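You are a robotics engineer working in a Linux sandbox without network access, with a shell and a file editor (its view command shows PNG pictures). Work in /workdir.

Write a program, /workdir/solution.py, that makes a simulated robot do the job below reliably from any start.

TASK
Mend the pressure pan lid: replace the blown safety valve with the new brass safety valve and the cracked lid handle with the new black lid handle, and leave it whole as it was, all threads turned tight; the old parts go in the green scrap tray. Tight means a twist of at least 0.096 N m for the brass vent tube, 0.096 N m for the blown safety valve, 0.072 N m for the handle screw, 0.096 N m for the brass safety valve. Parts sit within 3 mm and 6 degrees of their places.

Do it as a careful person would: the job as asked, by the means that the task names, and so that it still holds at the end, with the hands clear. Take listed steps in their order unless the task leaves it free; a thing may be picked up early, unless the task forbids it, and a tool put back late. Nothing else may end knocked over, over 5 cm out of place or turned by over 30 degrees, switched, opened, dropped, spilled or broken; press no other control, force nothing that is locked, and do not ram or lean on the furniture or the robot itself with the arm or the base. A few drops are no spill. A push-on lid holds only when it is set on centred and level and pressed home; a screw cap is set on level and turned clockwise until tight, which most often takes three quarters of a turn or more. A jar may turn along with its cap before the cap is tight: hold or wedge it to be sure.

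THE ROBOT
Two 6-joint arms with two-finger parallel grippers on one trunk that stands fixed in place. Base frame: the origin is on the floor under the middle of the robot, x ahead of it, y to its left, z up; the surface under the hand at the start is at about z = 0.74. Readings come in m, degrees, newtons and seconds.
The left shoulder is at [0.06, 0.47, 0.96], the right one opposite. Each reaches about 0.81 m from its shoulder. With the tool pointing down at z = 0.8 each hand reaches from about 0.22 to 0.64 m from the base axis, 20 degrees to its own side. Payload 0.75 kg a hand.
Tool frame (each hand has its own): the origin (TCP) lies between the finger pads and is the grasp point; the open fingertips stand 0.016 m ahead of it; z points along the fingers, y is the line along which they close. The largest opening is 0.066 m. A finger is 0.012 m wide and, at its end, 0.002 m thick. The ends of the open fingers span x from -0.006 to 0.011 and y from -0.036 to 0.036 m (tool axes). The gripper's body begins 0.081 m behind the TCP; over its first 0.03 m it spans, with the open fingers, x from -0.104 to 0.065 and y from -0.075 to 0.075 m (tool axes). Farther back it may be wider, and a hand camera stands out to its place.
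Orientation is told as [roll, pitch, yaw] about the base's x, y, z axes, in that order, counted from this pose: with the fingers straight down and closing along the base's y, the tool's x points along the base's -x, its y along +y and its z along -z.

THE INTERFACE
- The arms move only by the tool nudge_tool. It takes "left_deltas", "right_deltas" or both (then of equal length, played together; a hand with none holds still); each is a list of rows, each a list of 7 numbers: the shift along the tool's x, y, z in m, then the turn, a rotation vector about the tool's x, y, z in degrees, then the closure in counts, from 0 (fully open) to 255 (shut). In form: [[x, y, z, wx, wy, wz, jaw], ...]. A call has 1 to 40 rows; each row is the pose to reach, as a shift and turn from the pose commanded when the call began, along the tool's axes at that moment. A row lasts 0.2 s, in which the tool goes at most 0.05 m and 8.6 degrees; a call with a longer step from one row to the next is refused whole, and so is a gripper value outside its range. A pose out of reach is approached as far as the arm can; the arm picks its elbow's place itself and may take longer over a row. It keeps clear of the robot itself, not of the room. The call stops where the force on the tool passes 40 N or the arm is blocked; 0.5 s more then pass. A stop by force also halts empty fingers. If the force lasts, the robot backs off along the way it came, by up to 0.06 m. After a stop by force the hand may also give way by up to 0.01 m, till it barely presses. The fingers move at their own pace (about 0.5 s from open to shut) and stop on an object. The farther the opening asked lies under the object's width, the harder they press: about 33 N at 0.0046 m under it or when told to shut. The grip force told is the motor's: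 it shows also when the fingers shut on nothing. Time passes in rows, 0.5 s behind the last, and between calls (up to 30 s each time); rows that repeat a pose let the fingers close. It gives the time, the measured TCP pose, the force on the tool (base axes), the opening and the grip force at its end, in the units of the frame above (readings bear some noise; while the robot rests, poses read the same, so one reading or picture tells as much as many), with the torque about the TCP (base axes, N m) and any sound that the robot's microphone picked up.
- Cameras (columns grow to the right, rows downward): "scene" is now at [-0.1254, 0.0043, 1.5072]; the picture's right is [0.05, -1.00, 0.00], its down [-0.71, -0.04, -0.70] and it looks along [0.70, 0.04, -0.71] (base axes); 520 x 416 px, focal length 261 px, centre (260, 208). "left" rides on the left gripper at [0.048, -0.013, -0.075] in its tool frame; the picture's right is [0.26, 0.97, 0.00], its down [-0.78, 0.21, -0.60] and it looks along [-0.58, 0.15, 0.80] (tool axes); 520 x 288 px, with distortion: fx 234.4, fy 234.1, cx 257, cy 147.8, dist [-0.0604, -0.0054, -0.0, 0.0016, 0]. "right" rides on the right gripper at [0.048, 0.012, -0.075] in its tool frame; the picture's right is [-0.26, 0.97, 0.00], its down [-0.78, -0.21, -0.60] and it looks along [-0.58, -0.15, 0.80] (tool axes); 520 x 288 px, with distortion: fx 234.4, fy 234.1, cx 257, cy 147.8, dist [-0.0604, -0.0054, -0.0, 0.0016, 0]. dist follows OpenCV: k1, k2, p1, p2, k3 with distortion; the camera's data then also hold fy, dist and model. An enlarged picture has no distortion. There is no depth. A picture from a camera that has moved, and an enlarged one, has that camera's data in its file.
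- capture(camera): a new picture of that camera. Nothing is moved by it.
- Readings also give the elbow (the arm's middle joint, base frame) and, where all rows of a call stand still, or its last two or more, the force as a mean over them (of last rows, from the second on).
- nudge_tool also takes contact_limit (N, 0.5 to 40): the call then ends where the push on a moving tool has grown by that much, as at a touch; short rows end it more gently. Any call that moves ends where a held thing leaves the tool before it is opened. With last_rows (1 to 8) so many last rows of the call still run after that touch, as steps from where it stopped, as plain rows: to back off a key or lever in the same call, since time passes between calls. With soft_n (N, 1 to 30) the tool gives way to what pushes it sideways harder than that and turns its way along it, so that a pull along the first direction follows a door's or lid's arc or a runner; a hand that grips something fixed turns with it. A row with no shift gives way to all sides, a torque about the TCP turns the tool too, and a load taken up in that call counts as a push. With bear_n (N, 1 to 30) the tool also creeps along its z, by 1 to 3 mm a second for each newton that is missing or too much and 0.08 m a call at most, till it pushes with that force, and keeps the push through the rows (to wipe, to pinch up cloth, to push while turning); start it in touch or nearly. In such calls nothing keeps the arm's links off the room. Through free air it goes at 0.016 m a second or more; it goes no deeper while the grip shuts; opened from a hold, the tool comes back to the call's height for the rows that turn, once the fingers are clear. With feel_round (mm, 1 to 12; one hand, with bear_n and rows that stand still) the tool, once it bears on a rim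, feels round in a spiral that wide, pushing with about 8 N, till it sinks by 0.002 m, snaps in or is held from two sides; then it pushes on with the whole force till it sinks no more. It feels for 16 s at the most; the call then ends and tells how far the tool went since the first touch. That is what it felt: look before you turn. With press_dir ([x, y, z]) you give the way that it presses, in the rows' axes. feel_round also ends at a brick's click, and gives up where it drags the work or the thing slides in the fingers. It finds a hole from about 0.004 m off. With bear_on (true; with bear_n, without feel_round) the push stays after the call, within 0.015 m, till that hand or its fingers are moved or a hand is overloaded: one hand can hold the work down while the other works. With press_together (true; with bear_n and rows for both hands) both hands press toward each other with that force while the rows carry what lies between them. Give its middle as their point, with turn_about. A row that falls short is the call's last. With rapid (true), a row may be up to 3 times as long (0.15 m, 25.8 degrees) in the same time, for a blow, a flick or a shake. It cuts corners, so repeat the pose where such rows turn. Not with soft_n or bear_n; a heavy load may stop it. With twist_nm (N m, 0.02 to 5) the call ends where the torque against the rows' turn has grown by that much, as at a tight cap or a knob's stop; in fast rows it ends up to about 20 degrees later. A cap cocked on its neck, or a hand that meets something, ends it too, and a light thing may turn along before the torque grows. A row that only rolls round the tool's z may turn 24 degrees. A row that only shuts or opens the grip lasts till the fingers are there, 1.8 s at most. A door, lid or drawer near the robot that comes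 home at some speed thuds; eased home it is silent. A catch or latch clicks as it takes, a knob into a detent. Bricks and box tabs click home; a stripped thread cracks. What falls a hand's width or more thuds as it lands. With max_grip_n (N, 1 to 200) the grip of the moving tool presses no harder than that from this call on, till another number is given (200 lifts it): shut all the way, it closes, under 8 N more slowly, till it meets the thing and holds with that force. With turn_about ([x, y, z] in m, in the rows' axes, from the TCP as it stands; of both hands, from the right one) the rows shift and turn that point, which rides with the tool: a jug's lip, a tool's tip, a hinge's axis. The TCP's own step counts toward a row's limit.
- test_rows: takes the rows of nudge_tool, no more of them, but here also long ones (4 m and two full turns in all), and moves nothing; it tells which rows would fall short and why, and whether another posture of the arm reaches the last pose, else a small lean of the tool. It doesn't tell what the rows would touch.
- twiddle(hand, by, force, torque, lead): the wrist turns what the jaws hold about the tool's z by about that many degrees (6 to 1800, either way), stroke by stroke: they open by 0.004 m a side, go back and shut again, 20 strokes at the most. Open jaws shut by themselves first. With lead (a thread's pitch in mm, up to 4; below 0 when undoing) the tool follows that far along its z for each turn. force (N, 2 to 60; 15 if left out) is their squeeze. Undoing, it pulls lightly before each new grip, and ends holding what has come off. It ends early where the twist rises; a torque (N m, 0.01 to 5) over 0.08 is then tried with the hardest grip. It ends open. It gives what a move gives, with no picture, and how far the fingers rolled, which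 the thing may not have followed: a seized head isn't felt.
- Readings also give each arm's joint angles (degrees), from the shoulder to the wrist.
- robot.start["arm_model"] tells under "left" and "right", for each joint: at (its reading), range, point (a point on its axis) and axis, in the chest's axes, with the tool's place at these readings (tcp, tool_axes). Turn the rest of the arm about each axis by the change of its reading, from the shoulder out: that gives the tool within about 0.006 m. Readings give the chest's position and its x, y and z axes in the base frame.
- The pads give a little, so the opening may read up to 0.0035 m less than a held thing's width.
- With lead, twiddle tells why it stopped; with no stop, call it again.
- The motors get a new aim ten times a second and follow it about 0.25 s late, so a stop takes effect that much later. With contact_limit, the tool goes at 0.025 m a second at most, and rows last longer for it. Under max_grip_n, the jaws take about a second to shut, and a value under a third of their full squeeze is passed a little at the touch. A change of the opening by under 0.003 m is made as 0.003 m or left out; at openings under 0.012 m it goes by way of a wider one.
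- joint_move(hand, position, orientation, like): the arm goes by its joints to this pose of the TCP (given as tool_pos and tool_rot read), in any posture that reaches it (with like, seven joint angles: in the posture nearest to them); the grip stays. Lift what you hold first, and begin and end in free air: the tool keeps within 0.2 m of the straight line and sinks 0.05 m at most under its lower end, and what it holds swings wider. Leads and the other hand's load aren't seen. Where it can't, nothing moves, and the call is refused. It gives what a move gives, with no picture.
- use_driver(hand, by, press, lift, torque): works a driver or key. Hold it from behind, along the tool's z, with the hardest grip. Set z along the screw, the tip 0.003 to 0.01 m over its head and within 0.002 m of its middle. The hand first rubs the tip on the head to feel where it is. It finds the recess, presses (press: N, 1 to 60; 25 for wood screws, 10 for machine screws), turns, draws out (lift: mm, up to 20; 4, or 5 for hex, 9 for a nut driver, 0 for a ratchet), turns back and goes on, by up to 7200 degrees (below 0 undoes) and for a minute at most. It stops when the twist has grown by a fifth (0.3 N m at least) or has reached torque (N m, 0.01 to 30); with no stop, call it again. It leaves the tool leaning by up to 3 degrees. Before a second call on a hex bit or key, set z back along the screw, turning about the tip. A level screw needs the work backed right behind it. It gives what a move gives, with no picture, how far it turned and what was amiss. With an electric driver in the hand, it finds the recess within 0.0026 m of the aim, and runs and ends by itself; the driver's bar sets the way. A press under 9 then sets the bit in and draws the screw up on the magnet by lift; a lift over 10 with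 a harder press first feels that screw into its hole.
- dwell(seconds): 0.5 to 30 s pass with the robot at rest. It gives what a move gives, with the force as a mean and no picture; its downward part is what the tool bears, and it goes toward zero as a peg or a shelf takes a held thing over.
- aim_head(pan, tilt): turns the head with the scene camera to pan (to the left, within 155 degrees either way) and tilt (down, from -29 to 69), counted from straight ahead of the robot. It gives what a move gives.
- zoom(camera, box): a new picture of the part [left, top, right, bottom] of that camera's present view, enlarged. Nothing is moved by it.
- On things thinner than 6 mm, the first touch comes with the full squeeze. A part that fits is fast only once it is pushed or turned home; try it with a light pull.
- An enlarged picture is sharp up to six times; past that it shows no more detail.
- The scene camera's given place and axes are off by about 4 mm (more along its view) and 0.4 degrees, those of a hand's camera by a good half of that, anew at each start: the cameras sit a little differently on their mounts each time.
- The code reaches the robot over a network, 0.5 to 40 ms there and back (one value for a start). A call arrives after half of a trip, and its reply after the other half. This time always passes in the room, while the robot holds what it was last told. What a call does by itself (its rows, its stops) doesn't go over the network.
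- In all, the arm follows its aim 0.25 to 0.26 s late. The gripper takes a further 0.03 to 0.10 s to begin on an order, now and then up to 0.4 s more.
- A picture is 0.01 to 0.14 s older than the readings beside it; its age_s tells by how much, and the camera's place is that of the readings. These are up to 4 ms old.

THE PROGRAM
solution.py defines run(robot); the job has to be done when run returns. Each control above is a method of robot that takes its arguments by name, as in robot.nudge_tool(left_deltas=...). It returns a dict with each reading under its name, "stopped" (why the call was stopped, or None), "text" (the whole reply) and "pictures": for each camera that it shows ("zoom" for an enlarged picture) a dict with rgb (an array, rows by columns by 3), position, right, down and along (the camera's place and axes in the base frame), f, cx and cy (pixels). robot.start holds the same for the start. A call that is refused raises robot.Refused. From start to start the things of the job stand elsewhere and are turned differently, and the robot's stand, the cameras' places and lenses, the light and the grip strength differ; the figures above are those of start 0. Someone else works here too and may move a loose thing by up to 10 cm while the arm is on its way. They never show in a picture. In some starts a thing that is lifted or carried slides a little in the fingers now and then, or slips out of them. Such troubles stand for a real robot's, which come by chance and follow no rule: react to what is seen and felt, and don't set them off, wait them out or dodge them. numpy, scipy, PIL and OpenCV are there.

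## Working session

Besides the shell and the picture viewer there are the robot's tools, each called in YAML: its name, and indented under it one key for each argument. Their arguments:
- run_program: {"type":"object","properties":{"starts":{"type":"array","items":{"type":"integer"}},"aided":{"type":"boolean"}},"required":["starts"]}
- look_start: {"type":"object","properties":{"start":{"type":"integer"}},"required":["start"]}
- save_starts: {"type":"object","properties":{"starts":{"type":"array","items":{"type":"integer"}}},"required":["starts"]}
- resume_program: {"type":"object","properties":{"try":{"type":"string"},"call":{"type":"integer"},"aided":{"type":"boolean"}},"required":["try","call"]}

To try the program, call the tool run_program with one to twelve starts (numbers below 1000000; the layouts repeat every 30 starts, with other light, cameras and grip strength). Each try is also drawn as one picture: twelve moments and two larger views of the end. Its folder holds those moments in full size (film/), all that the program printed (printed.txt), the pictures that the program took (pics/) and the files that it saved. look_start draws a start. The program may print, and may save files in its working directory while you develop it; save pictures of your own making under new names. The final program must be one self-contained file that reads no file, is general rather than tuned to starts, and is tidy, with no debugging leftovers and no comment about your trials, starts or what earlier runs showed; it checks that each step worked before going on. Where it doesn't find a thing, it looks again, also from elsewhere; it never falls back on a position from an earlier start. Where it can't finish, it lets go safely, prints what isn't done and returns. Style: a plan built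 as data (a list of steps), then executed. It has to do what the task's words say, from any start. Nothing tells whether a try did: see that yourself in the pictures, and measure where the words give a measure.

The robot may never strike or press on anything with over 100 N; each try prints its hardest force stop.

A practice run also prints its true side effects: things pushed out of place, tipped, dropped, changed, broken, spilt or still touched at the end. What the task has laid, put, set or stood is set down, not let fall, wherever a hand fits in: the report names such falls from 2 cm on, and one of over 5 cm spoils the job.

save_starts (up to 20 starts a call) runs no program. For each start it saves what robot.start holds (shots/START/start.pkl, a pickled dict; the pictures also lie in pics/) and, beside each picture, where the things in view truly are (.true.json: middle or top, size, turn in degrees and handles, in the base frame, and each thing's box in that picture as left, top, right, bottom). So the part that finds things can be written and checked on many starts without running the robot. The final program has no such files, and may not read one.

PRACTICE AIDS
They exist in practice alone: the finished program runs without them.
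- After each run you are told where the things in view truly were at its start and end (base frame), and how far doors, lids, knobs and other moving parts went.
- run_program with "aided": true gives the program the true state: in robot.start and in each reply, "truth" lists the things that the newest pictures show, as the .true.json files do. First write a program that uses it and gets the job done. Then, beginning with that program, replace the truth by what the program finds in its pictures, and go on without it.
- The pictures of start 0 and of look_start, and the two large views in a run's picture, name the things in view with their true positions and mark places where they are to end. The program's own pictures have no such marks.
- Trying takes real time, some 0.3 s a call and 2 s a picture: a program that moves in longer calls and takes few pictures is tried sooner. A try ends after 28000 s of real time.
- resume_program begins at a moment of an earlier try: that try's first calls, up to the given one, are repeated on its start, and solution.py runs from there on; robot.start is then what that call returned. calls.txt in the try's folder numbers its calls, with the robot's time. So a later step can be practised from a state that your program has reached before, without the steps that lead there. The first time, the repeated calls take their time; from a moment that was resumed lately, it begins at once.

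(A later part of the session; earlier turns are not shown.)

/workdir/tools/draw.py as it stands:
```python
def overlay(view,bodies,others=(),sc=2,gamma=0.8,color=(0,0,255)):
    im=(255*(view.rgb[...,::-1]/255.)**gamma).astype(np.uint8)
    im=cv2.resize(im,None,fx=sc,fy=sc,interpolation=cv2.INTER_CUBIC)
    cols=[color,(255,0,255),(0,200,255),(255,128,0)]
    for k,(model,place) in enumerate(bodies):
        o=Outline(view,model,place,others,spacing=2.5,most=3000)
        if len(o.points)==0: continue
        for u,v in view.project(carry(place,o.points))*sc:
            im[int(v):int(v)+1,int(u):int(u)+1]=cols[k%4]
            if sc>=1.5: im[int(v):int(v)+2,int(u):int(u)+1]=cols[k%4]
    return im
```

```bash
cd /workdir; cat src/70_handling.py
```

```text
# ---------------------------------------------------------------- picking up and putting down

Choice = namedtuple("Choice", "cost grip opening seat")
Leg = namedtuple("Leg", "cost arm spot choice")
NO_WAY, HOPELESS, REGRIP = Choice(np.inf, None, None, None), 30.0, 6.0
SPIRAL = [(0, 0, 0)] * 3 + [(MM * np.cos(a), MM * np.sin(a), 0) for a in np.arange(5) * 4 * np.pi / 5]


def leaning(up):
    """What it costs to lean the hand so far that the base's z lies along `up` in the tool's axes."""
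    lean, sideways = np.degrees(np.arccos(np.clip(-up[..., 2], -1, 1))), np.degrees(np.arcsin(np.clip(up[..., 1], -1, 1)))
    return np.where(lean < 56, (lean / 22) ** 2 + (sideways / 9) ** 2, np.inf)


def crowding(arm, tool, width, solids, own):
    """What it costs to close or open the fingers on a thing there, and the opening to use."""
    best = np.inf, None
    if clearance(solids + own, carry(tool, hand_points(width + 2.5 * MM)), MM) < 0.2 * MM:
        return best
    strain = arm.strain(tool)
    for side, extra in ((7 * MM, 0.0), (3 * MM, 1.0)):
        opening = max(width + 2 * side, 0.014)
        points = carry(tool, hand_points(opening))
        if strain + extra < best[0] and clearance(solids + own, points, MM) > 0.2 * MM:
            room = min(clearance(solids, points + height * MM * UP, 6 * MM) for height in (4, 11, 20, 35))
            if room > MM:
                best = min(best, (strain + extra + ((6 * MM - room) / (2.5 * MM)) ** 2, opening), key=lambda b: b[0])
    return best


class Hands(Finder):
    """Takes things from wherever they lie to wherever they are to go."""

    def choose(self, arm, thing, place, spot, memo=None):
        """The grip that suits best both to take a thing at a place and to put it at a spot."""
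        memo, grips = {} if memo is None else memo, thing.kind.grips
        if "solids" not in memo:
            memo["solids"] = self.solids(thing), [part for part in self.whole(thing)[1] if part.blocks]
        solids, model = memo["solids"]

        def crowded(where, grip):
            key = arm, ((where @ grip.tool).round(4) + 0.0).tobytes(), grip.width
            if key not in memo:
                memo[key] = crowding(arm, where @ grip.tool, grip.width, solids, moved(model, where))
            return memo[key]

        places = np.array([place] + [spot.place(seat) for seat in spot.seats])
        leans = leaning(places[:, 2, :3] @ np.array([grip.tool[:3, :3] for grip in grips]))
        costs = np.array([[grip.cost] for grip in grips]) + leans[:, :1] + spot.fuss * leans[:, 1:]
        best = Choice(HOPELESS, None, None, None)
        for index, k in zip(*np.unravel_index(np.argsort(costs, axis=None), costs.shape)):
            if costs[index, k] > best.cost - 0.3:
                break
            cost, opening = crowded(place, grips[index])
            if costs[index, k] + cost < best.cost - 0.3:
                cost += costs[index, k] + crowded(places[k + 1], grips[index])[0]
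                best = min(best, Choice(cost, grips[index], opening, spot.seats[k]), key=cost_of)
        return best if best.grip else NO_WAY

    def choose_seat(self, arm, thing, spot):
        """The seat of a spot that suits best for a thing as it is held."""
        solids, options = self.solids(), []
        for seat in spot.seats:
            tool = spot.place(seat) @ inv(thing.seat)
            if leaning(tool[2, :3]) < HOPELESS:
                cost, opening = crowding(arm, shift(0, 0, 1.5 * MM) @ tool, arm.opening + 1.5 * MM, solids, [])
                options.append(Choice(cost + spot.fuss * leaning(tool[2, :3]) + gap(arm.place, tool)[1] / 180, None, opening, seat))
        return min((choice for choice in options if choice.cost < HOPELESS), key=cost_of, default=NO_WAY)

    def approach(self, arm, thing, tool, opening, slacks=AT_REST):
        """Bring the open fingers round a thing, looking on the way. `tool` gives their newest goal."""
        top = carry(thing.place, thing.kind.points)
        top = top[np.linalg.norm((top - carry(tool(), TIP))[:, :2], axis=1) < 0.03, 2].max()
        over = top - carry(tool(), TIP)[2] + 6 * MM
        self.travel(arm, shift(0, 0, over + 0.025) @ tool(), opening)
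        self.examine(arm, thing, slacks=slacks)
        arm.move(shift(0, 0, over + 2 * MM) @ tool(), pace=0.008)
        for _ in range(3):
            arm.settle(shift(0, 0, over) @ tool())
            self.examine(arm, thing, slacks=slacks)
            if np.linalg.norm(arm.miss(tool(), TIP)[:2]) < 2.5 * MM:
                break
        self.descend(arm, tool())

    def descend(self, arm, goal):
        level = carry(goal, TIP)[2]
        if arm.height() > level + 3 * MM:
            arm.line_up(goal, within=0.7 * MM)
            arm.plumb(level + 2 * MM)
        arm.line_up(goal, sinking=True)
        arm.sink(level)

    def seize(self, arm, thing, choice):
        self.approach(arm, thing, lambda: thing.place @ choice.grip.tool, choice.opening)
        if not -6 * MM < arm.grip(0.0) - choice.grip.width < 3 * MM or arm.opening < 0.5 * MM:
            self.withdraw(arm, choice.opening)
            raise Trouble(f"the fingers missed the {thing.name}")

    def withdraw(self, arm, opening):
        arm.grip(opening)
        arm.plumb(arm.height() + 0.018)

    def grasp(self, arm, thing, choice):
        """Close the fingers on a part, which they draw to their middle."""
        self.seize(arm, thing, choice)
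        line, thing.hints = arm.place[:3, 1], [(thing.holder, thing.seat)]
        off = carry(arm.place, (0, 0, 0.01)) - carry(thing.place @ choice.grip.tool, (0, 0, 0.01))
        thing.put(arm, pose(line * (line @ off)) @ thing.place)

    def take(self, arm, thing, choice):
        holder = thing.holder
        self.grasp(arm, thing, choice)
        start = arm.place
        if holder is self.lid and thing.post:
            arm.plumb(arm.height() + 9 * MM)
            if self.lid_follows(arm, start):
                arm.plumb(carry(start, TIP)[2] + MM)
                arm.bear()
                thing.holder, thing.seat = thing.hints[0]
                thing.wound, holder.stray = max(thing.wound, 0.0) + 200, UNSURE
                self.withdraw(arm, choice.opening)
                raise Trouble(f"the {thing.name} is not free yet")
        thing.wound = 0.0
        if holder:
            holder.stray = NUDGED
        arm.plumb(carry(start, TIP)[2] + 0.024)
        self.check_hold(arm, thing)

    def lid_follows(self, arm, start):
        """Whether the lid has come up with a part that was gripped at `start`, and hangs from it."""
        lid, point = self.lid, carry(start, TIP)
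        views, (riders, model) = arm.views(point, 0.10), self.whole(lid)
        others, about = self.hiders(arm, point, lid, *riders), carry(inv(lid.place), point)
        rise = carry(arm.place, TIP) - point
        tipped = lid.place @ twist(np.r_[0, 0, 0, 0, -np.degrees(rise[2] / (about[0] + 0.098)), 0], about)
        still, lifted = (find(views, model, place, doubts(1.2 * MM, 1.0), about, others) for place in (lid.place, pose(rise) @ tipped))
        return lifted.score > max(still.score + 0.05, FAIR) and (carry(lifted.place, about) - point)[2] > 0.6 * rise[2]

    def check_hold(self, arm, thing, views=None):
        """See how a thing sits in the fingers."""
        if arm.opening < 0.5 * MM:
            raise Trouble(f"the {thing.name} has slipped out of the fingers")
        slacks = BY_ITS_HEAD if thing.kind is SCREWS else IN_HAND
        if not self.refit(arm, views or arm.views(thing.focus, thing.kind.spans[-1]), thing, slacks):
            raise Trouble(f"the {thing.name} has shifted in the fingers")

    def lookout(self, arm, thing, above, target):
        """A pose near `above` from which a held thing hides little of its target."""
        marks = target + MM * np.array([(x, y, 0.5) for x in range(-16, 17, 8) for y in range(-16, 17, 8)])
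        points, solids, options = self.outline(arm), self.solids(), []
        ahead, aside = np.cross(above[:3, 1], -UP), above[:3, 1] * (1, 1, 0)
        for x, y in product((0, -0.022), (0, -0.035, 0.035)):
            tool = pose(x * ahead + y * aside) @ above
            arm.lens.camera = tool @ arm.mount
            shown = arm.lens.inside(arm.lens.project(marks), 12) & ~hidden(
                arm.lens.eye, marks, [(hand(arm.opening), tool), (thing.kind.model, tool @ thing.seat)], MM)
            if clearance(solids, carry(tool, points), 0.01) > 8 * MM:
                options.append((shown.mean() - np.hypot(x, y) * 4 - 0.05 * arm.strain(tool), tool))
        return max(options, key=lambda option: option[0], default=(0, above))[1]

    def compare(self, arm, thing, base, target):
        """See a held thing and the place where it is to go in the same pictures."""
        views = arm.views(carry(thing.place, thing.kind.foot), *thing.kind.spans)
        self.sight(arm, views, base, target)
        self.check_hold(arm, thing, views[::-1])

    def put(self, arm, thing, spot, choice):
        """Set a held thing down, or into its hole, and let go."""
        base, seat, depth = spot.holder, choice.seat, spot.depth
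        exact = base is self.lid or depth > 0

        def goal(height):
            return shift(0, 0, depth + height) @ spot.place(seat) @ inv(thing.seat)

        def foot():
            return carry(thing.seat, thing.kind.foot)

        def mouth():
            return carry(spot.place(seat), thing.kind.foot) + depth * UP

        def sinks(by, rest, spare=0.0):
            return arm.sink(mouth()[2] - by, foot(), spare) < rest

        thing.hints = [(base, seat)] + thing.hints[-1:]
        self.travel(arm, self.lookout(arm, thing, goal(0.035), mouth()))
        if base and not self.sight(arm, arm.views(mouth(), 0.16, 0.06), base, mouth()):
            raise Lost(base)
        self.check_hold(arm, thing)
        self.travel(arm, goal(0.022))
        arm.move(goal(7 * MM), pace=0.006)
        for nudge in SPIRAL:
            arm.settle(goal(3.5 * MM), foot())
            for _ in range(3 * exact):
                self.compare(arm, thing, base, mouth())
                if np.abs(arm.miss(goal(3.5 * MM), foot()) / ([2 * MM] * 3 + [2.5] * 3)).max() < 1:
                    break
                arm.settle(goal(3.5 * MM), foot())
            arm.line_up(pose(nudge) @ goal(0), foot(), sinking=True, within=(0.35 if depth else 1.0) * MM)
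            if not depth:
                sinks(0.7 * MM, 0)
                break
            if sinks(3.2 * MM, 1.6 * MM):
                if depth > 5.2 * MM:
                    arm.plumb(mouth()[2] - depth + MM, foot())
                if sinks(depth, max(2 * MM, depth / 3), spare=MM):
                    break
            arm.plumb(mouth()[2] + 3.5 * MM, foot())
        else:
            raise Trouble(f"the {thing.name} does not go into its place")
        if exact and not depth:
            self.trim(arm, thing)
        off = carry(spot.place(seat), thing.kind.foot) - carry(arm.place, foot())
        self.release(arm, thing, base, off if depth else off * UP, choice.opening)

    def release(self, arm, thing, base, off, opening):
        """Let go of a thing, which then lies `off` from where it was held, and see that it does."""
        arm.bear(2)
        thing.put(base, pose(off) @ thing.place)
        self.withdraw(arm, opening)
        if base:
            base.stray = NUDGED
        self.examine(arm, thing)

    def trim(self, arm, thing):
        """Slide a held part that rests on the lid till it is seen to be in its place."""
        for _ in range(4):
            arm.bear()
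            self.compare(arm, thing, self.lid, carry(self.lid.place, thing.kind.foot))
            goal, foot = self.lid.place @ inv(thing.seat), carry(thing.seat, thing.kind.foot)
            if np.abs(arm.miss(goal, foot)[[0, 1, 5]] / (0.6 * MM, 0.6 * MM, 1.2)).max() < 1:
                return
            arm.line_up(goal, foot)

    def straighten(self, arm, thing):
        """Push a part that lies askew on the lid into its place."""
        choice = self.choose(arm, thing, thing.place, Spot(self.lid, [np.eye(4)]))
        if choice is NO_WAY:
            raise Trouble(f"the fingers have no room at the {thing.name}")
        self.grasp(arm, thing, choice)
        self.trim(arm, thing)
        self.release(arm, thing, self.lid, np.zeros(3), choice.opening)

    def set_down(self, arm, thing):
        """Free a hand: where the thing lies best, or else on the table just as it is held."""
        arm.bear()
        with suppress(Trouble):
            arm.plumb(arm.height() + 0.012)
            self.check_hold(arm, thing)
            stops = self.stopovers(thing, [arm], Spot(self.lid, [np.eye(4)]))
            legs = [Leg(choice.cost + REGRIP * (not stop.depth), arm, stop, choice)
                    for stop in stops for choice in [self.choose_seat(arm, thing, stop)] if choice is not NO_WAY]
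            for leg in sorted(legs, key=cost_of)[:2]:
                with suppress(Trouble):
                    if thing.holder is arm:
                        self.put(arm, thing, leg.spot, leg.choice)
        if thing.holder is arm and arm.grip(0.0) > 0.5 * MM:
            with suppress(Trouble):
                way = carry(self.free_seats(thing, None, thing.kind.rests[0], [arm], [0], 0.07)[0] - thing.place, thing.kind.middle)
                self.travel(arm, shift(*way[:2], TABLE + 0.025 - carry(arm.place, self.outline(arm))[:, 2].min()) @ arm.place)
            for level in np.arange(arm.height(), TABLE + 2 * MM, -4 * MM):
                if arm.sink(level) > 3.5 * MM:
                    break
            arm.bear()
            arm.grip(arm.opening + 0.012)
        if thing.holder is arm:
            thing.put(None, thing.place)
            thing.lost = True

    def stopovers(self, thing, arms, spot):
        """Spots to take a new grip at, first those where a thing lies most nearly as it has to end."""
        wanted, kind = spot.place(spot.seats[0])[2, :3], thing.kind
        stops = [self.rack(thing)] if kind.thread and spot.holder is self.lid else []
        for rest in sorted(kind.rests + kind.slants, key=lambda rest: angle_between(rest[2, :3], wanted)):
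            headings = (0, 30) if kind.thread and abs(rest[2, 2]) > 0.99 else range(0, 360, 45)
            seats = self.free_seats(thing, None, rest, arms, headings, 0.07, 3 if kind.thread else 6)
            stops += [Spot(None, [seat @ spin(angle) for angle in kind.spins]) for seat in seats]
        return stops

    def rack(self, thing):
        """The first hole of the rack that is free and takes a screw or valve."""
        holes = RACK_HOLES[2:] if thing.kind is VALVES else RACK_HOLES[1::-1]
        others = [other.focus for other in self.known(thing)
                  if other.kind.thread and other.holder not in self.arms]
        x = max((x * MM for x, _ in holes),
                key=lambda x: min([0.012] + [np.linalg.norm(carry(self.tray.place, (x, 0, 0.02)) - p) for p in others]))
        depth = min(-thing.kind.foot[2], (RACK_TOP - 4) * MM)
        height = RACK_TOP * MM - depth - thing.kind.foot[2]
        return Spot(self.tray, [flat(x, 0, height, heading) for heading in range(0, 360, 30)], depth)

    def next_leg(self, thing, arm, spot):
        """Which hand takes a thing where next, on the easiest way to a spot that `arm` is to put it at."""
        memo = {}

        def first_leg(stop, onward):
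            if thing.holder in self.arms:
                choices = {thing.holder: self.choose_seat(thing.holder, thing, stop)}
            else:
                choices = {one: self.choose(one, thing, thing.place, stop, memo) for one in self.arms if one.distance(thing.focus) < 0.72}
            return min([Leg(choice.cost + onward, one, stop, choice) for one, choice in choices.items() if one is arm or stop is not spot],
                       key=cost_of, default=Leg(np.inf, arm, stop, NO_WAY))

        best, goals = first_leg(spot, 0.0), {spot: 0.0}
        stops = self.stopovers(thing, {arm, self.nearest_arm(thing.focus)}, spot) if best.cost > 1.5 * REGRIP else []
        for legs in (1, 2, 3):
            reached = {}
            for stop in stops:
                if best.cost < (2 * legs - 0.5) * REGRIP:
                    return best
                onward = REGRIP + min([self.choose(arm, thing, stop.place(stop.seats[0]), goal, memo).cost + rest
                                       for goal, rest in goals.items()], default=np.inf)
                if onward < best.cost:
                    best = min(best, first_leg(stop, onward), key=cost_of)
                    reached[stop] = onward
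            goals = dict(sorted(reached.items(), key=lambda item: item[1])[:8])
            stops = [stop for stop in stops if stop not in reached]
        if best.cost == np.inf and thing.holder in self.arms:
            best = min((first_leg(stop, 0.0) for stop in self.stopovers(thing, [thing.holder], spot)), key=cost_of)
        if best.cost == np.inf:
            raise Trouble(f"no hand finds a way to take the {thing.name} there")
        return best

    def bring(self, thing, arm, spot):
        """Take a thing to a spot, with stops to turn it or to change hands where that is needed."""
        for _ in range(5):
            leg = None
            if thing.holder not in self.arms:
                viewer = self.nearest_arm(thing.focus, arm)
                if gap(viewer.place, pose(thing.focus))[0] > 0.06 or thing.viewer is not viewer:
                    self.visit(viewer, thing)
                leg = self.next_leg(thing, arm, spot)
                if leg.arm is not viewer:
                    self.visit(leg.arm, thing)
                self.take(leg.arm, thing, leg.choice)
                leg = leg._replace(choice=self.choose_seat(leg.arm, thing, leg.spot))
            if not leg or leg.choice is NO_WAY:
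                leg = self.next_leg(thing, arm, spot)
            self.put(leg.arm, thing, leg.spot, leg.choice)
            if leg.spot is spot:
                return
        raise Trouble(f"the {thing.name} could not be turned the right way up")

    def drag_lid(self, goal):
        """Slide the lid along the table."""
        arm, lid = self.left, self.lid
        choice = self.choose(arm, lid, lid.place, Spot(None, [goal]))
        if choice is NO_WAY:
            raise Trouble("the lid is out of reach")
        self.seize(arm, lid, choice)
        hold = inv(arm.place) @ lid.place
        try:
            arm.move(shift(0, 0, MM) @ goal @ inv(hold), pace=0.006, turn_pace=1.5)
            arm.bear()
        finally:
            there = arm.place @ hold
            lid.seat = pose(carry(there, lid.kind.focus) * (1, 1, 0) + TABLE * UP) @ spin(yaw_of(there)) @ pose(
                -lid.kind.focus * (1, 1, 0))
            lid.stray = (3 * MM, 3.0)
            self.withdraw(arm, choice.opening)
        self.examine(arm, lid)

    def can_slide(self, goal):
        """Whether the lid has room to slide to a place."""
        shadow = np.vstack([samples(LID[:1], 0.02), samples(HANDLE[4:5], 0.02)]) * (1, 1, 0) + 9 * MM * UP
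        grip, solids, rooms = samples(HANDLE[2:4], 0.02) * (1, 1, 0) + 0.03 * UP, self.solids(self.lid), []
        for share in np.linspace(0, 1, 5):
            low, high = (carry(between(self.lid.place, goal, share), points) for points in (shadow, grip))
            rooms.append(min(self.room(low, solids).min(), self.room(high, solids).min(), self.brink(low).min()))
        return min(rooms) > min(0.018, rooms[0] - 2 * MM)
```

```bash
cd /workdir; cat src/80_job.py src/90_plan.py; cat exp/opt.py exp/watch.py
```

```text
# ---------------------------------------------------------------- the steps of the job

TWIST = 0.2


def slots(view, head):
    """For each degree of a quarter turn, how clearly a picture shows the cross in a screw's head turned so far."""
    points = np.array([carry(head @ spin(angle), SLOT) for angle in range(360)])
    tone = tone_of(view.read(view.smooth, view.project(points).reshape(360, -1, 2))).reshape(*points.shape).mean(-1)
    return np.sqrt(np.abs((tone[:, 1] - tone[:, 0]).mean(2))).reshape(4, 90, 2).mean((0, 2))


def turn_between(before, after):
    """How far a screw has turned clockwise between two such looks, within a quarter turn."""
    return wrap(np.argmax([before ** 6 @ np.roll(after, angle) ** 6 for angle in range(90)]), 90)


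class Job(Hands):
    """Each step first sees what is left of it to do, so that it can be tried again."""

    home = None

    def survey(self):
        for arm in self.arms:
            if not arm.calibrated:
                arm.calibrate()
        for base in self.bases:
            if base.seat is None:
                self.locate(base)
        self.map_table()
        self.visit(self.left, self.tray)
        if self.things["new valve"] not in self.known():
            self.search(self.things["new valve"])

    def empty_hands(self):
        for arm in self.arms:
            thing = self.held(arm)
            if thing:
                self.set_down(arm, thing)
            if arm.height() < TABLE + 0.1:
                arm.bear()
                self.withdraw(arm, max(arm.opening + 6 * MM, 0.014) if arm.jaw == SHUT else None)

    def recover(self):
        """After a setback: free the hands, and find what has gone astray."""
        self.empty_hands()
        for thing in self.things.values():
            if thing.lost and thing in self.bases:
                self.locate(thing)
            elif thing.lost:
                self.search(thing)

    def pull_in(self):
        """Slide the lid to where the left hand can stand upright over its screws."""
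        arm, lid = self.left, self.lid
        self.visit(arm, lid)
        self.home = lid.place if self.home is None else self.home

        def beyond(place):
            return max(arm.distance(carry(place, post.seat[:3, 3])) for post in (OUTER, VENT)) - 0.52

        def cost(place):
            far = self.right.distance(carry(place, (0.175, 0, 0))) - 0.58
            return (gap(place, lid.place)[0] / 0.1 + (gap(place, lid.place)[1] / 30) ** 2
                    + (max(beyond(place), 0) / 0.01) ** 2 + (max(far, 0) / 0.04) ** 2)

        if beyond(lid.place) > 0.018:
            options = [shift(x * MM, y * MM) @ lid.place @ spin(turned)
                       for x, y, turned in product(range(-160, 21, 10), range(-60, 161, 10), range(-24, 25, 8))]
            self.drag_lid(next(place for place in sorted(options, key=cost) if self.can_slide(place)))
            if beyond(lid.place) > 0.035:
                raise Trouble("the lid is still too far away")

    def put_back(self):
        """Slide the lid to where it stood."""
        distance, angle = gap(self.lid.place, self.home)
        if (distance > 0.015 or angle > 8) and self.can_slide(self.home):
            self.drag_lid(self.home)

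    def store(self, part, side, tray):
        """Set a part down in a tray, the same way up as it is."""
        arm, tray, kind = getattr(self, side), self.things[tray], part.kind
        if part.holder is not tray:
            self.undo(part)
            rests = [rest for rest in kind.rests if abs(rest[2, 2] - part.place[2, 2]) < 0.55]
            seats = [seat for rest in rests for seat in self.free_seats(part, tray, rest, [arm])]
            self.bring(part, arm, Spot(tray, [seat @ spin(angle) for seat in seats for angle in kind.spins]))

    def shelve(self, part):
        """Stand a screw in the rack."""
        if part.holder is not self.tray or part.seat[2, 2] < 0.95:
            self.undo(part)
            self.bring(part, self.left, self.rack(part))

    def mount(self, part):
        """Put the handle on the lid's studs, or the guard on the handle. What lies over it has to come off first."""
        handle, guard = self.things["new handle"], self.things["guard"]
        screws = [thing for thing in self.known() if thing.kind is SCREWS and thing.holder is self.lid]
        if part is guard:
            self.mount(handle)
        for attempt in range(4):
            if self.misfit(part) < (1.3 + 0.3 * attempt if part is guard else 3.0) * MM:
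                return
            if part is guard and self.misfit(part) < 9 * MM:
                self.straighten(self.left, part)
            else:
                for screw in screws:
                    self.shelve(screw)
                if part is handle and guard.holder is self.lid:
                    self.store(guard, "left", "repair tray")
                self.bring(part, self.left, Spot(self.lid, [np.eye(4)], 0.0 if part is guard else STUDS))
            self.examine(self.left, self.lid, part.focus)
        raise Trouble(f"the {part.name} does not sit in its place")

    def stands(self, part):
        """Whether a screw or valve is in its hole."""
        if not part.post or part.holder is not self.lid:
            return False
        length = part.kind.thread.length
        return (np.linalg.norm((part.seat - part.post.seat)[:2, 3]) < 3 * MM and part.seat[2, 2] > 0.97
                and part.rise < length + min(0.6 * (-part.kind.foot[2] - length), 3.5 * MM))

    def insert(self, part):
        """Stand a screw or valve in its hole, on the start of its thread."""
        if not self.stands(part):
            hole, thread = part.post.seat[:3, 3], part.kind.thread
            if part.kind is SCREWS:
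                self.mount(self.things["guard"])
                hole = (hole + carry(self.things["guard"].seat, hole)) / 2
            seat = shift(*hole[:2], part.post.seat[2, 3] + thread.length)
            self.bring(part, self.left, Spot(self.lid, [seat @ spin(heading) for heading in range(0, 360, 30)],
                                             -part.kind.foot[2] - thread.length))
        if not self.stands(part):
            raise Trouble(f"the {part.name} does not stand in its hole")

    # ------------------------------------------------------------ turning

    def engage(self, part, sign):
        """Have the open fingers round a screw or valve. Gives the roll at which to grip it for a stroke.
        A screw's head is so flat that the fingertips have to rest on the guard while it is near its seat."""
        arm, post, thread = self.left, part.post, part.kind.thread
        slacks = [((0.6 * MM, 0.6 * MM, 1.5 * MM), (2, 2, 13 if thread.period else 0.1))]
        wide = thread.opening + 7 * MM

        def hover():
            return np.clip(0.6 * (part.rise - (1.6 if sign > 0 else 0.7) * MM), 0, 2 * MM)

        def tool():
            return self.lid.place @ pose((part.seat - post.seat)[:3, 3] * (1, 1, 0) + hover() * UP) @ post.tool

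        if gap(arm.place, tool())[0] > 8 * MM:
            self.approach(arm, part, tool, wide, slacks)
        for attempt in range(7):
            resting = not thread.period and hover() < 0.3 * MM
            if resting:
                arm.sink(carry(tool(), TIP)[2] - 1.2 * MM)
                arm.bear(post.rest)
            view = self.examine(arm, part, slacks=slacks)[-1]
            miss = arm.miss(tool(), TIP)
            aside, high = np.linalg.norm(miss[:2]), abs(miss[2]) > thread.leeway * (1.5 if resting else 1.1) + 0.1 * MM * attempt
            if aside < thread.leeway * (1 + 0.15 * attempt) and not high and abs(miss[5]) < 3:
                break
            if aside > 3 * MM or high and resting:
                arm.grip(wide)
                arm.plumb(carry(tool(), TIP)[2] + 4 * MM)
                arm.settle(shift(0, 0, 3 * MM) @ tool())
                self.descend(arm, tool())
            elif high:
                arm.plumb(carry(tool(), TIP)[2])
            arm.line_up(tool(), within=0.45 * thread.leeway)
        else:
            raise Trouble(f"the fingers do not get round the {part.name}")
        arm.set_jaw(thread.opening)
        if thread.period:
            start = -0.4 * sign * post.half
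            return start + wrap(yaw_of(arm.place) - yaw_of(part.place) - start, thread.period)
        part.slots = slots(view, pose(carry(part.place, (0, 0, 4 * MM)), self.lid.place[:3, :3]))
        return -sign * post.half

    def wind(self, part, degrees):
        """Note that a part has been turned clockwise by so much."""
        thread = part.kind.thread
        rise = np.clip(part.rise - degrees / 360 * thread.pitch, 0, thread.length)
        part.seat = shift(0, 0, rise) @ part.post.seat @ spin(yaw_of(part.seat) - degrees)
        part.wound += degrees
        self.lid.stray = NUDGED

    def grips_it(self, part):
        return -2.6 * MM < self.left.opening - part.kind.thread.width < 3 * MM

    def let_go(self, part):
        """Open the fingers and roll back to the middle of the stroke."""
        self.left.grip(part.kind.thread.opening)
        self.left.roll(wrap(yaw_of(self.left.place) - yaw_of(self.lid.place @ part.post.tool)))

    def spin_to(self, part, sign, goal):
        """Turn a part that runs easily till `wound` has come to a goal. The part's height keeps that count honest."""
        arm, half, thread = self.left, part.post.half, part.kind.thread
        for _ in range(int(abs(goal - part.wound) / (10 * half)) + 4):
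            if sign * (goal - part.wound) <= 0:
                return
            start = self.engage(part, sign)
            seen = 360 * (thread.length + 0.3 * MM - part.rise + sign * 0.6 * MM) / thread.pitch
            if sign > 0 or seen > 0:
                part.wound = sign * min(sign * part.wound, sign * seen)
            rolled = 0.0
            for _ in range(2):
                count = int(np.clip(np.ceil(sign * (goal - part.wound) / (2 * half)), 1, 4 if thread.period else 5))
                starts = [start] + [-sign * half] * (count - 1)
                sound = not arm.strokes([angle - rolled for angle in starts], sign * half - rolled) and self.grips_it(part)
                if sound or sign > 0:
                    self.wind(part, sum(sign * half - angle for angle in starts))
                if not sound or sign * (goal - part.wound) <= 0:
                    break
                start, rolled = -sign * half, sign * half
            self.let_go(part)
        raise Trouble(f"the {part.name} does not turn as it should")

    def wrench(self, part, sign, needed):
        """Slow strokes with the lid pressed down: clockwise till so many have met the part's seat, the other way
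        till so many have turned it. At its seat a valve stops the wrist or takes the lid along, and a screw
        stays behind in the fingers."""
        arm, post, thread = self.left, part.post, part.kind.thread
        start, count = self.engage(part, sign), 0
        for _ in range(int(700 / post.half)):
            heading, before, touching = yaw_of(self.lid.place), part.slots, arm.touching
            arm.roll(start)
            arm.grip(0.0)
            sound, stopped, rolled = self.grips_it(part), None, 0.0
            if sound:
                arm.bear(thread.press)
                rolled = yaw_of(arm.place)
                stopped = arm.roll(sign * post.half - start, pace=5.0, **(dict(twist_nm=TWIST) if sign > 0 else {}))
                sound, rolled = self.grips_it(part), wrap(rolled - yaw_of(arm.place))
                self.wind(part, rolled)
                arm.bear(post.rest if touching else 0)
            self.let_go(part)
            self.lid.stray = (2 * MM, 0.5 * post.half)
            start = self.engage(part, sign)
            if thread.period:
                turned = rolled - wrap(heading - yaw_of(self.lid.place))
                stuck = stopped or abs(rolled - turned) > 8
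            else:
                turned = sign * (wrap(sign * turn_between(before, part.slots) - 20, 90) + 20)
                stuck = abs(turned) < (6 if sign > 0 else 20)
            part.wound += turned - rolled
            if sound:
                count = count + 1 if bool(stuck) == (sign > 0) else max(count - 2, 0)
            if count == needed:
                return
        raise Trouble(f"the {part.name} does not {'get tight' if sign > 0 else 'come loose'}")

    def undo(self, part):
        """Unscrew a part till it stands loose in its hole."""
        if self.stands(part) and part.wound > -0.1 * part.full - 220:
            if part.wound > part.full - 270:
                self.wrench(part, -1, 1 if part.kind.thread.period else 2)
            self.spin_to(part, -1, -0.1 * part.full - 220)
            self.withdraw(self.left, part.kind.thread.opening)

    def run_down(self, part):
        """Screw a part in till shortly before its seat."""
        self.insert(part)
        self.spin_to(part, 1, part.full - 130)

    def tighten(self, part):
        """Turn a part on till it is tight on its seat. One that sticks before its seat has to come out again."""
        self.run_down(part)
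        self.wrench(part, 1, 2 if part.kind.thread.period else 5)
        if part.rise > 2 * MM:
            self.shelve(part)
            raise Trouble(f"the {part.name} stuck before its seat")
        part.seat, part.wound = part.post.seat @ spin(yaw_of(part.seat)), part.full
        self.withdraw(self.left, part.kind.thread.opening)


# ---------------------------------------------------------------- the plan

Step = namedtuple("Step", "text skill part details", defaults=(None, ()))
PLAN = [
    Step("find the things", Job.survey),
    Step("pull the lid within reach", Job.pull_in),
    Step("undo the outer screw", Job.undo, "outer screw"),
    Step("undo the inner screw", Job.undo, "inner screw"),
    Step("stand the inner screw in the rack", Job.shelve, "inner screw"),
    Step("stand the outer screw in the rack", Job.shelve, "outer screw"),
    Step("lay the guard in the repair tray", Job.store, "guard", ("left", "repair tray")),
    Step("lay the cracked handle in the scrap tray", Job.store, "cracked handle", ("right", "scrap tray")),
    Step("undo the blown valve", Job.undo, "blown valve"),
    Step("put the blown valve in the scrap tray", Job.store, "blown valve", ("right", "scrap tray")),
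    Step("stand the new valve in its hole", Job.insert, "new valve"),
    Step("screw the new valve in", Job.run_down, "new valve"),
    Step("tighten the new valve", Job.tighten, "new valve"),
    Step("put the new handle on", Job.mount, "new handle"),
    Step("put the guard on", Job.mount, "guard"),
    Step("stand the inner screw in its hole", Job.insert, "inner screw"),
    Step("stand the outer screw in its hole", Job.insert, "outer screw"),
    Step("screw the outer screw in", Job.run_down, "outer screw"),
    Step("screw the inner screw in", Job.run_down, "inner screw"),
    Step("tighten the inner screw", Job.tighten, "inner screw"),
    Step("tighten the outer screw", Job.tighten, "outer screw"),
    Step("slide the lid back", Job.put_back),
]
TRIES = 6


def execute(job, plan):
    """Work through the steps, each with several tries. Gives those that are left."""
    left, setbacks, shaken = list(plan), Counter(), False
    while left and setbacks[left[0].text] < TRIES:
        step = left[0]
        try:
            if shaken:
                job.recover()
            step.skill(job, *([job.things[step.part]] if step.part else []), *step.details)
            left, shaken = left[1:], False
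        except (Trouble, job.link.robot.Refused) as trouble:
            print(f"Setback in '{step.text}': {trouble}")
            setbacks[step.text] += 1
            shaken = True
    return left


def leave(job):
    """Let go of everything and take the hands away."""
    with suppress(Trouble, job.link.robot.Refused):
        job.empty_hands()
    for arm in job.arms:
        with suppress(Trouble, job.link.robot.Refused):
            job.park(arm)


def run(robot):
    job = Job(robot)
    left = execute(job, PLAN)
    leave(job)
    print("Not done: " + "; ".join(step.text for step in left) if left else "The lid is mended.")
STOP_AT[0]=None; MAX_SETBACKS[0]=10; DEADLINE[0]=7200
DROPS.update({(0.489, 0.092): ('inner screw', 'lid', (0, 130, 50)), (0.454, 0.114): ('guard', 'repair tray', (40, -20, 60)), (0.426, 0.061): ('new valve', 'lid', (50, 40, 75)),
              (0.475, 0.166): 'side', (0.437, 0.14): 'tight', (0.424, 0.125): 'tight', (0.516, 0.139): 'tight'})

# ---- finder logging and drop tests
_locate=Finder.locate
def _lc(s,b):
    FITS.clear(); _locate(s,b); P('located',b.name,b.seat[:3,3]*1e3,'y%.1f'%yaw_of(b.seat),np.round(np.array(FITS)*100),true_of(b))
Finder.locate=_lc
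logged(Finder,'map_table',lambda s,o,n:('edges',(s.edges*1e3).round().tolist()))
logged(Finder,'guesses',lambda s,o,n,view,thing,postures,middle,half:('  guesses',view.id,middle[:2]*1e3,' '.join('%.2f@%d,%d'%(a,*(p[:2]*1e3)) for a,p in sorted(o,key=lambda g:-g[0])[:3])))
_ident=Finder.identify
def _id(s,t,point):
    LOOKS.append(dict(n=N(),f='identify',state=state(s),thing=t.name,point=point)); FITS.clear(); ok=_ident(s,t,point)
    P(' identify',t.name,point*1e3,ok,np.round(np.array(FITS[-22:])*100),*((carry(t.place,t.kind.middle)*1e3,'t%d'%angle_between(t.place[:3,2],UP),ref(t.holder),true_of(t)) if ok else ())); return ok
Finder.identify=_id
_search=Finder.search
def _se(s,t):
    P('SEARCH',t.name,[ (np.round(np.array(v['centre'])*1e3).tolist(),v['tilt']) for v in TRUTH.get(TRUE_NAME[t.name],(0,[]))[1]]); _search(s,t); P('FOUND',t.name,ref(t.holder))
Finder.search=_se
DROPS={}
def which():
    if 'small whistle weight' not in TRUTH or not DROPS: return None
    c=np.array(TRUTH['small whistle weight'][1][0]['centre'][:2])
    return next((v for k,v in DROPS.items() if np.linalg.norm(c-k)<0.004),None)
DROP=[None]
_put2=Hands.put
def _pd(s,arm,thing,spot,c):
    if DROP[0] and DROP[0][0]==thing.name:
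        _,base,at=DROP[0]; DROP[0]=None; where=carry(s.things[base].place,np.array(at)*MM)
        s.travel(arm,pose(where-thing.focus)@arm.place); P('DROP TEST',thing.name); arm.grip(arm.opening+0.02); arm.grip(0.0)
    _put2(s,arm,thing,spot,c)
Hands.put=_pd
def extra(job): DROP[0]=which()
_put3=Hands.put
def _pd3(s,arm,thing,spot,c):
    if SIDE[0] and thing.name=='new handle':
        SIDE[0]=False; want=s.tray.place@shift(-144.4*MM,45*MM,12*MM); about=carry(want,(0.112,0,0.044))
        want=twist(np.r_[0,0,0,want[:3,0]*-42],about)@want
        s.travel(arm,want@inv(thing.seat)); P('SIDE TEST'); arm.grip(0.06); arm.plumb(arm.height()+0.05); arm.grip(0.0)
    _put3(s,arm,thing,spot,c)
Hands.put=_pd3
_undo=Job.undo
def _ud(s,part):
    if part.kind is SCREWS and part.name in TIGHT and s.stands(part) and part.wound>=part.full:
        TIGHT.discard(part.name); P('TIGHTNESS TEST',part.name); s.wrench(part,-1,2); s.wrench(part,1,5); part.wound=part.full; P('TIGHTNESS END',true_of(part))
    _undo(s,part)
Job.undo=_ud
SIDE=[False]; TIGHT=set()
def extra(job):
    w=which(); P('EXPERIMENT',w)
    if w=='side': SIDE[0]=True
    elif w=='tight': TIGHT.update(('inner screw','outer screw'))
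    else: DROP[0]=w
```

```bash
cd /workdir; cat exp/dev.py; cat mk.sh; cat tools/lg.sh; cat tools/rp.py; ls tools /tmp/w runs | head -150
```

```text
# ======== dev only
import pickle,time as _time,traceback,base64,builtins
np.set_printoptions(precision=1,suppress=True,linewidth=200)
CALLS=[]; PICS={}; LOOKS=[]; STATES={}; TRUTH={}; BASE=[0]; JOB=[None]; T0=_time.time(); LOG=open('log.txt','w')
def N(): return BASE[0]+len(CALLS)
def P(*a): builtins.print('#%d'%N(),*a,file=LOG); LOG.flush()
def print(*a): builtins.print(*a); P('>>>',*a)
def tw(a,b,about=(0,0,0)): return twist_of(inv(a)@b,np.array(about,float))*[1e3,1e3,1e3,1,1,1]
def note(truth):
    for t in truth or []:
        if 'centre' in t and not(t['name']=='pressure pan lid' and t['centre'][2]>0.84):
            TRUTH.setdefault(t['name'],{})
    for name in {t['name'] for t in truth or [] if 'centre' in t}:
        TRUTH[name]=(N(),[t for t in truth if t['name']==name and 'centre' in t])
TRUE_NAME={'lid':'pressure pan lid','repair tray':'repair tray','scrap tray':'green scrap tray','cracked handle':'cracked lid handle','guard':'steel hand guard','inner screw':'handle screw','outer screw':'handle screw','blown valve':'blown safety valve','new valve':'brass safety valve','new handle':'black lid handle','screwdriver':'cross screwdriver'}
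def true_of(thing):
    n,ts=TRUTH.get(TRUE_NAME[thing.name]) or (0,[])
    if not ts or N()-n>4: return ''
    pts=carry(thing.place,np.vstack([p.points for p in thing.kind.model])); mid=(pts.min(0)+pts.max(0))/2
    t=min(ts,key=lambda t:np.linalg.norm(np.array(t['centre'])-mid))
    return 'TRUE %s y%d t%d'%(' '.join('%d'%round(x*1e3) for x in t['centre']),t['yaw'],t['tilt'])
_call=Link.call
def _spy(s,control,**k):
    try: r=_call(s,control,**k)
    except s.robot.Refused as e: P('REFUSED',control,e); raise
    CALLS.append(dict(control=control,args=k,reply={a:v for a,v in r.items() if a not in('pictures','text')}))
    note(r.get('truth'))
    if r.get('stopped'): P('STOPPED',r['stopped'])
    extra=[l for l in r.get('text','').split('\n') if any(w in l for w in('sound','heard','microph'))]
    if extra: P('SOUND',extra)
    for c,p in r.get('pictures',{}).items():
        if control in('capture','zoom'):
            p['id']=N(); PICS[N()]=dict(p,rgb=cv2.imencode('.jpg',np.asarray(p['rgb']),[cv2.IMWRITE_JPEG_QUALITY,96,cv2.IMWRITE_JPEG_SAMPLING_FACTOR,cv2.IMWRITE_JPEG_SAMPLING_FACTOR_444])[1].tobytes(),cam=k['camera'])
    return r
Link.call=_spy
_vi=View.__init__
def _v(s,picture,camera=None): _vi(s,picture,camera); s.id=picture.get('id')
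View.__init__=_v
def ref(x): return None if x is None else getattr(x,'side',None) or x.name
ARMF=('offsets','doubt','learnt_at','mount','jaw','aim','touching','calibrated')
def state(job):
    return pickle.dumps(dict(call=N(),now={k:v for k,v in job.link.now.items() if k not in('pictures','text','truth','arm_model')},
        arms=[{n:getattr(a,n) for n in ARMF} for a in job.arms],
        things={n:{k:(ref(v) if k in('holder','viewer') else [(ref(h),x) for h,x in v] if k=='hints' else v) for k,v in t.__dict__.items() if k not in('kind','post')} for n,t in job.things.items()},
        job={k:v for k,v in job.__dict__.items() if isinstance(v,(np.ndarray,float,int,str,tuple)) and k not in('arms','bases')}))
def restore(job,blob,now=False):
    S=pickle.loads(blob); by=lambda n: None if n is None else job.things.get(n) or getattr(job,n)
    if now: job.link.now=S['now']
    for a,d in zip(job.arms,S['arms']): a.__dict__.update(d); a.read()
    for n,d in S['things'].items(): job.things[n].__dict__.update({k:(by(v) if k in('holder','viewer') else [(by(h),x) for h,x in v] if k=='hints' else v) for k,v in d.items()})
    job.__dict__.update(S['job']); return S
def begin_of(robot):
    st={k:v for k,v in robot.start.items() if k not in('pictures','text')}
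    st['pictures']={c:dict(p,rgb=np.zeros_like(np.asarray(p['rgb']))[...,:1].astype(bool).astype(np.uint8)) for c,p in robot.start['pictures'].items()}
    for p in st['pictures'].values(): p['shape']=p.pop('rgb').shape[:2]
    return st
def with_pictures(st):
    return dict(st,pictures={c:dict(p,rgb=np.zeros((*p['shape'],3),np.uint8)) for c,p in st['pictures'].items()})
BEGIN={}
def dump():
    pickle.dump(dict(calls=CALLS,base=BASE[0],looks=LOOKS,states=STATES,begin=BEGIN),open('calls.pkl','wb')); pickle.dump(PICS,open('pics.pkl','wb'))
LAST=[None]
_fa=find_any
def find_any(*a):
    out=_fa(*a); LAST[0]=(out[0].score,out[0].count,out[1]); return out
_sight=Bench.sight
def _s(s,arm,views,base,point,without=None):
    LOOKS.append(dict(n=N(),f='sight',state=state(s),arm=arm.side,views=[(v.id,v.camera) for v in views],thing=base.name,point=point,without=ref(without)))
    old=inv(arm.place)@base.place; about=carry(inv(base.place),point); t=_time.time()
    ok=_sight(s,arm,views,base,point,without); LOOKS[-1].update(after=state(s),score=LAST[0][0])
    P('  sight',arm.side[0],base.name,'%.2f n%d w%d'%LAST[0],tw(old,inv(arm.place)@base.place,about),'offs',arm.offsets,'at %d %d y%.1f'%(*(base.place[:2,3]*1e3).round(),yaw_of(base.place)),true_of(base),'%.1fs'%(_time.time()-t)); return ok
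Bench.sight=_s
_refit=Bench.refit
def _r(s,arm,views,thing,slacks):
    LOOKS.append(dict(n=N(),f='refit',state=state(s),arm=arm.side,views=[(v.id,v.camera) for v in views],thing=thing.name,slacks=slacks))
    old=thing.place; ok=_refit(s,arm,views,thing,slacks); LOOKS[-1].update(after=state(s),score=LAST[0][0])
    fr=arm.place if thing.holder is arm else thing.holder.place if thing.holder else np.eye(4)
    P('  refit',arm.side[0],thing.name,'%.2f n%d w%d'%LAST[0],'moved',twist_of(inv(fr)@thing.place@inv(old)@fr,carry(inv(fr)@old,thing.kind.focus))*[1e3,1e3,1e3,1,1,1],'on',ref(thing.holder),thing.seat[:3,3]*1e3,'y%d t%d'%(yaw_of(thing.seat),angle_between(thing.place[:3,2],UP)),true_of(thing)); return ok
Bench.refit=_r
def logged(cls,name,fmt):
    f=getattr(cls,name)
    def g(s,*a,**k):
        n=N(); out=f(s,*a,**k); P(*fmt(s,out,N()-n,*a,**k)); return out
    setattr(cls,name,g)
logged(Arm,'settle',lambda s,o,n,goal,point=TIP,**k:('    settle',n,s.miss(goal,point)*[1e3,1e3,1e3,1,1,1]))
logged(Arm,'line_up',lambda s,o,n,goal,point=TIP,**k:('    line_up',n,s.miss(goal,point)*[1e3,1e3,1e3,1,1,1]))
logged(Arm,'plumb',lambda s,o,n,level,point=TIP:('    plumb off %.1f'%((s.height(point)-level)*1e3),'F',s.force))
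logged(Arm,'sink',lambda s,o,n,level,point=TIP,*a,**k:('    sink',n,'left %.1f'%(o*1e3),'xyz',carry(s.place,point)*1e3,'F',s.force))
logged(Arm,'grip',lambda s,o,n,opening:('    grip',s.side[0],opening,'%.1f'%(o*1e3),s.link.now[s.side+'_grip_force']))
logged(Arm,'bear',lambda s,o,n,newtons=0:('    bear',newtons,'xyz',carry(s.place,TIP)*1e3,'F',s.force))
logged(Arm,'roll',lambda s,o,n,degrees,pace=23.5,**k:('    roll %.1f'%degrees,k,'q %.1f'%s.joints[5],'T %.3f'%s.torque,'op %.1f'%(s.opening*1e3)))
logged(Arm,'strokes',lambda s,o,n,starts,end:('    strokes',len(starts),'%.0f'%starts[0],end,'xyz',carry(s.place,TIP)*1e3,'F',s.force,'op %.1f T %.2f'%(s.opening*1e3,s.torque),'real',round(_time.time()-T0)))
logged(Arm,'calibrate',lambda s,o,n:('calibrated',s.side,s.mount[:3,3]*1e3))
logged(Bench,'travel',lambda s,o,n,arm,goal,opening=None:('   travel',arm.side[0],n,'to',carry(goal,TIP)*1e3,'miss',arm.miss(goal,TIP)*[1e3,1e3,1e3,1,1,1]))
logged(Job,'wrench',lambda s,o,n,part,sign,needed:('  WRENCHED',part.name,sign,'calls',n,'wound %d'%part.wound,true_of(part)))
_tb=turn_between
def turn_between(a,b):
    o=_tb(a,b); P('  turn_between',o); return o
logged(Job,'trim',lambda s,o,n,arm,thing:('  trimmed',n,tw(s.lid.place,thing.place,thing.kind.foot)))
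logged(Job,'set_down',lambda s,o,n,arm,thing:('  SET DOWN',thing.name,n,ref(thing.holder),thing.lost))
logged(Job,'straighten',lambda s,o,n,arm,thing:('  STRAIGHTENED',thing.name,n,'%.1f'%(s.misfit(thing)*1e3)))
logged(Job,'mount',lambda s,o,n,thing:('  mounted',thing.name,n,'%.1f'%(s.misfit(thing)*1e3)))
logged(Job,'lid_follows',lambda s,o,n,*a:('  follows',o,[round(x,2) for x in FITS[-2:]]))
logged(Job,'engage',lambda s,o,n,part,sign:('  engage',n,'rise %.1f wound %d'%(part.rise*1e3,part.wound),'tip',carry(inv(s.lid.place)@s.left.place,TIP)*1e3-part.seat[:3,3]*[1e3,1e3,0]))
FITS=[]; _fit=fit
def fit(*a,**k):
    o=_fit(*a,**k); FITS.append(o.score); return o
def lean(T): return round(angle_between(T[:3,2],-UP))
_seize=Hands.seize
def _sz(s,arm,thing,c):
    T=thing.place@c.grip.tool; P(' TAKE',arm.side,thing.name,'cost %.1f'%c.cost,'lean',lean(T),'open',round(c.opening*1e3),'tip',carry(c.grip.tool,TIP)*1e3,'q',arm.posture(T).round()); _seize(s,arm,thing,c)
Hands.seize=_sz
_put=Hands.put
def _pt(s,arm,thing,spot,c):
    T=spot.place(c.seat)@inv(thing.seat); P(' PUT',arm.side,thing.name,ref(spot.holder),c.seat[:3,3]*1e3,round(yaw_of(c.seat)),'cost %.1f'%c.cost,'lean',lean(T),'open',round(c.opening*1e3),'q',arm.posture(T).round()); _put(s,arm,thing,spot,c)
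Hands.put=_pt
class Halt(Exception): pass
STOP_AT=[None]; MAX_SETBACKS=[99]; DEADLINE=[1e9]
def guarded(f):
    def g(job):
        try: f(job)
        except (Trouble,job.link.robot.Refused): dump(); raise
        except Exception as e: STATES['t%d'%N()]=state(job); P('BUG',traceback.format_exc()); raise Trouble('BUG '+repr(e))
    return g
Job.recover=guarded(Job.recover)
def traced(i,step):
    def skill(job,*a):
        if i==STOP_AT[0] or _time.time()-T0>DEADLINE[0]: raise Halt()
        STATES.setdefault(i,state(job)); P('STEP',i,step.text,'t',job.link.now['t'],'real',round(_time.time()-T0))
        try: step.skill(job,*a)
        except Trouble:
            STATES['t%d'%N()]=state(job); MAX_SETBACKS[0]-=1; dump()
            if MAX_SETBACKS[0]<0: P(traceback.format_exc(limit=-3)); raise Halt()
            raise
        except (Halt,job.link.robot.Refused): raise
        except Exception as e:
            STATES['t%d'%N()]=state(job); MAX_SETBACKS[0]-=2; P('BUG',traceback.format_exc()); raise Trouble('BUG '+repr(e))
    return step._replace(skill=skill)
SAVED=None; FIRST=[0]
def run(robot):
    if SAVED: 
        robot.start.update({k:v for k,v in with_pictures(SAVED['begin']).items() if k in('arm_model','chest position','chest axes','pictures')})
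    BEGIN.update(SAVED['begin'] if SAVED else begin_of(robot)); note(robot.start.get('truth'))
    job=JOB[0]=Job(robot)
    if SAVED: BASE[0]=restore(job,SAVED['state'])['call']
    try:
        extra(job)
        left=execute(job,[traced(i,s) for i,s in enumerate(PLAN)][FIRST[0]:])
        leave(job)
        print('left:',[s.text for s in left][:1],'real',round(_time.time()-T0))
    except Halt: print('halted; real',round(_time.time()-T0))
    except Exception: P(traceback.format_exc()); print('CRASH',traceback.format_exc()[-200:])
    finally: STATES['end']=state(job); dump()
def extra(job): pass
#!/bin/bash
cat src/*.py exp/dev.py "$@" > solution.py; python3 -c "import ast;ast.parse(open('solution.py').read())"
#!/bin/bash
# lg.sh run from to [grep -v pattern]
awk -v a=$2 -v b=$3 '{n=substr($1,2)+0; if(n>=a && n<=b && substr($1,1,1)=="#") print}' runs/$1/log.txt | grep -Ev "${4:-^\$}" | sed -E 's/offs \[[^]]*\] //; s/ +/ /g; s/\[ /[/g; s/ \]/]/g; s/ [0-9.]+s$//' | cut -c1-170
"""Offline replay. from rp import *; R=Run('024_start5'); R.show(n)"""
import glob,sys,pickle,time,os
os.makedirs('/tmp/rp',exist_ok=True); _cwd=os.getcwd(); os.chdir('/tmp/rp')
for f in sorted(glob.glob('/workdir/src/*.py'))+['/workdir/exp/dev.py','/workdir/tools/draw.py']: exec(compile(open(f).read(),f,'exec'))
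os.chdir(_cwd)
print=builtins.print
QUIET=[False]
def P(*a):
    if not QUIET[0]: builtins.print(*a)
class FakeRobot:
    class Refused(Exception): pass
    def __init__(s,start): s.start=start
class Run:
    def __init__(s,name):
        s.D=pickle.load(open(f'/workdir/runs/{name}/calls.pkl','rb')); s.pics=pickle.load(open(f'/workdir/runs/{name}/pics.pkl','rb'))
        s.job=Job(FakeRobot(with_pictures(s.D['begin']))); s.looks=s.D['looks']
    def call(s,n): return s.D['calls'][n-1-s.D['base']]
    def picture(s,n):
        p=s.pics[n]; return dict(p,rgb=cv2.imdecode(np.frombuffer(p['rgb'],np.uint8),1))
    def look(s,n,f=None,k=0): return [l for l in s.looks if l['n']==n and f in(None,l['f'])][k]
    def at(s,l,after=False):
        restore(s.job,l['after' if after and 'after' in l else 'state'],True); arm=getattr(s.job,l['arm'])
        return arm,[View(s.picture(i),arm.place@arm.mount) for i,_ in l['views']]
    def drawn(s,n,sc=1.5,raw=False,which=None):
        l=[l for l in s.looks if l['n']==n][-1]; arm,views=s.at(l,True); out=[]
        for v in (views if which is None else [views[which]]):
            bodies=[(t.kind.model,t.place) for t in s.job.known()]
            out.append(cv2.resize(v.rgb[...,::-1],None,fx=sc,fy=sc,interpolation=cv2.INTER_CUBIC) if raw else overlay(v,bodies+[(fingers(arm.opening),arm.place)],[arm.in_view()],sc))
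        return out
def save(name,ims,cols=2):
    h=max(i.shape[0] for i in ims); w=max(i.shape[1] for i in ims); rows=-(-len(ims)//cols); out=np.zeros((rows*h,cols*w,3),np.uint8)
    for k,i in enumerate(ims): out[k//cols*h:k//cols*h+i.shape[0],k%cols*w:k%cols*w+i.shape[1]]=i
    cv2.imwrite(f'/workdir/view/{name}.png',out)
/tmp/w:
a.txt
a1.py
a2.py
a3.py
b.txt
cal.py
cl.py
cm.py
cm2.py
cm3.py
cm4.py
cm5.py
e1.py
ed.py
f1.py
f2.py
f2.txt
f3.py
f4.py
f5.py
h1.py
h2.py
h3.py
ih3.py
ih4.py
ih5.py
inhand.pkl
inhand.py
inhand2.py
ins.py
m1.txt
m2.txt
md.txt
o1
o2
pv.py
rec.py
recds.pkl
recds.py
recfit.py
recfit2.py
recfit3.py
recfit4.py
recseq.py
s1.py
s3.txt
s9.txt
seq.py
seqs.pkl
series.pkl
solution_030.py
tr.py
v1.py

runs:
002_start1
003_start0
004_start1
004_start10
004_start11
004_start13
004_start19
004_start2
004_start3
004_start4
004_start5
004_start7
004_start8
004_start9
005_start0
006_start0
007_start0
008_start0
008_start5
009_start5
010_start5
011_start5
012_start0
012_start1
012_start5
013_start5
014_start0
014_start1
014_start5
015_start13
015_start5
016_start0
017_start5
018_start5
019_start5
020_start5
021_start5
022_start5
023_start1
023_start9
024_start0
024_start1
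024_start11
024_start2
024_start5
024_start7
025_start1
026_start1
027_start5
028_start0
028_start1
028_start10
028_start11
028_start16
028_start2
028_start3
028_start4
028_start5
028_start7
028_start8
028_start9
029_start0
029_start1
029_start10
029_start11
029_start16
029_start2
029_start3
029_start4
029_start5
029_start7
029_start8
029_start9
030_start16
030_start30
030_start31
030_start32
030_start33
030_start34
030_start37
030_start41
030_start42
030_start47
030_start48
030_start8
031_start0

tools:
base.py
bundle.py
calls.py
draw.py
layouts.py
lg.sh
```

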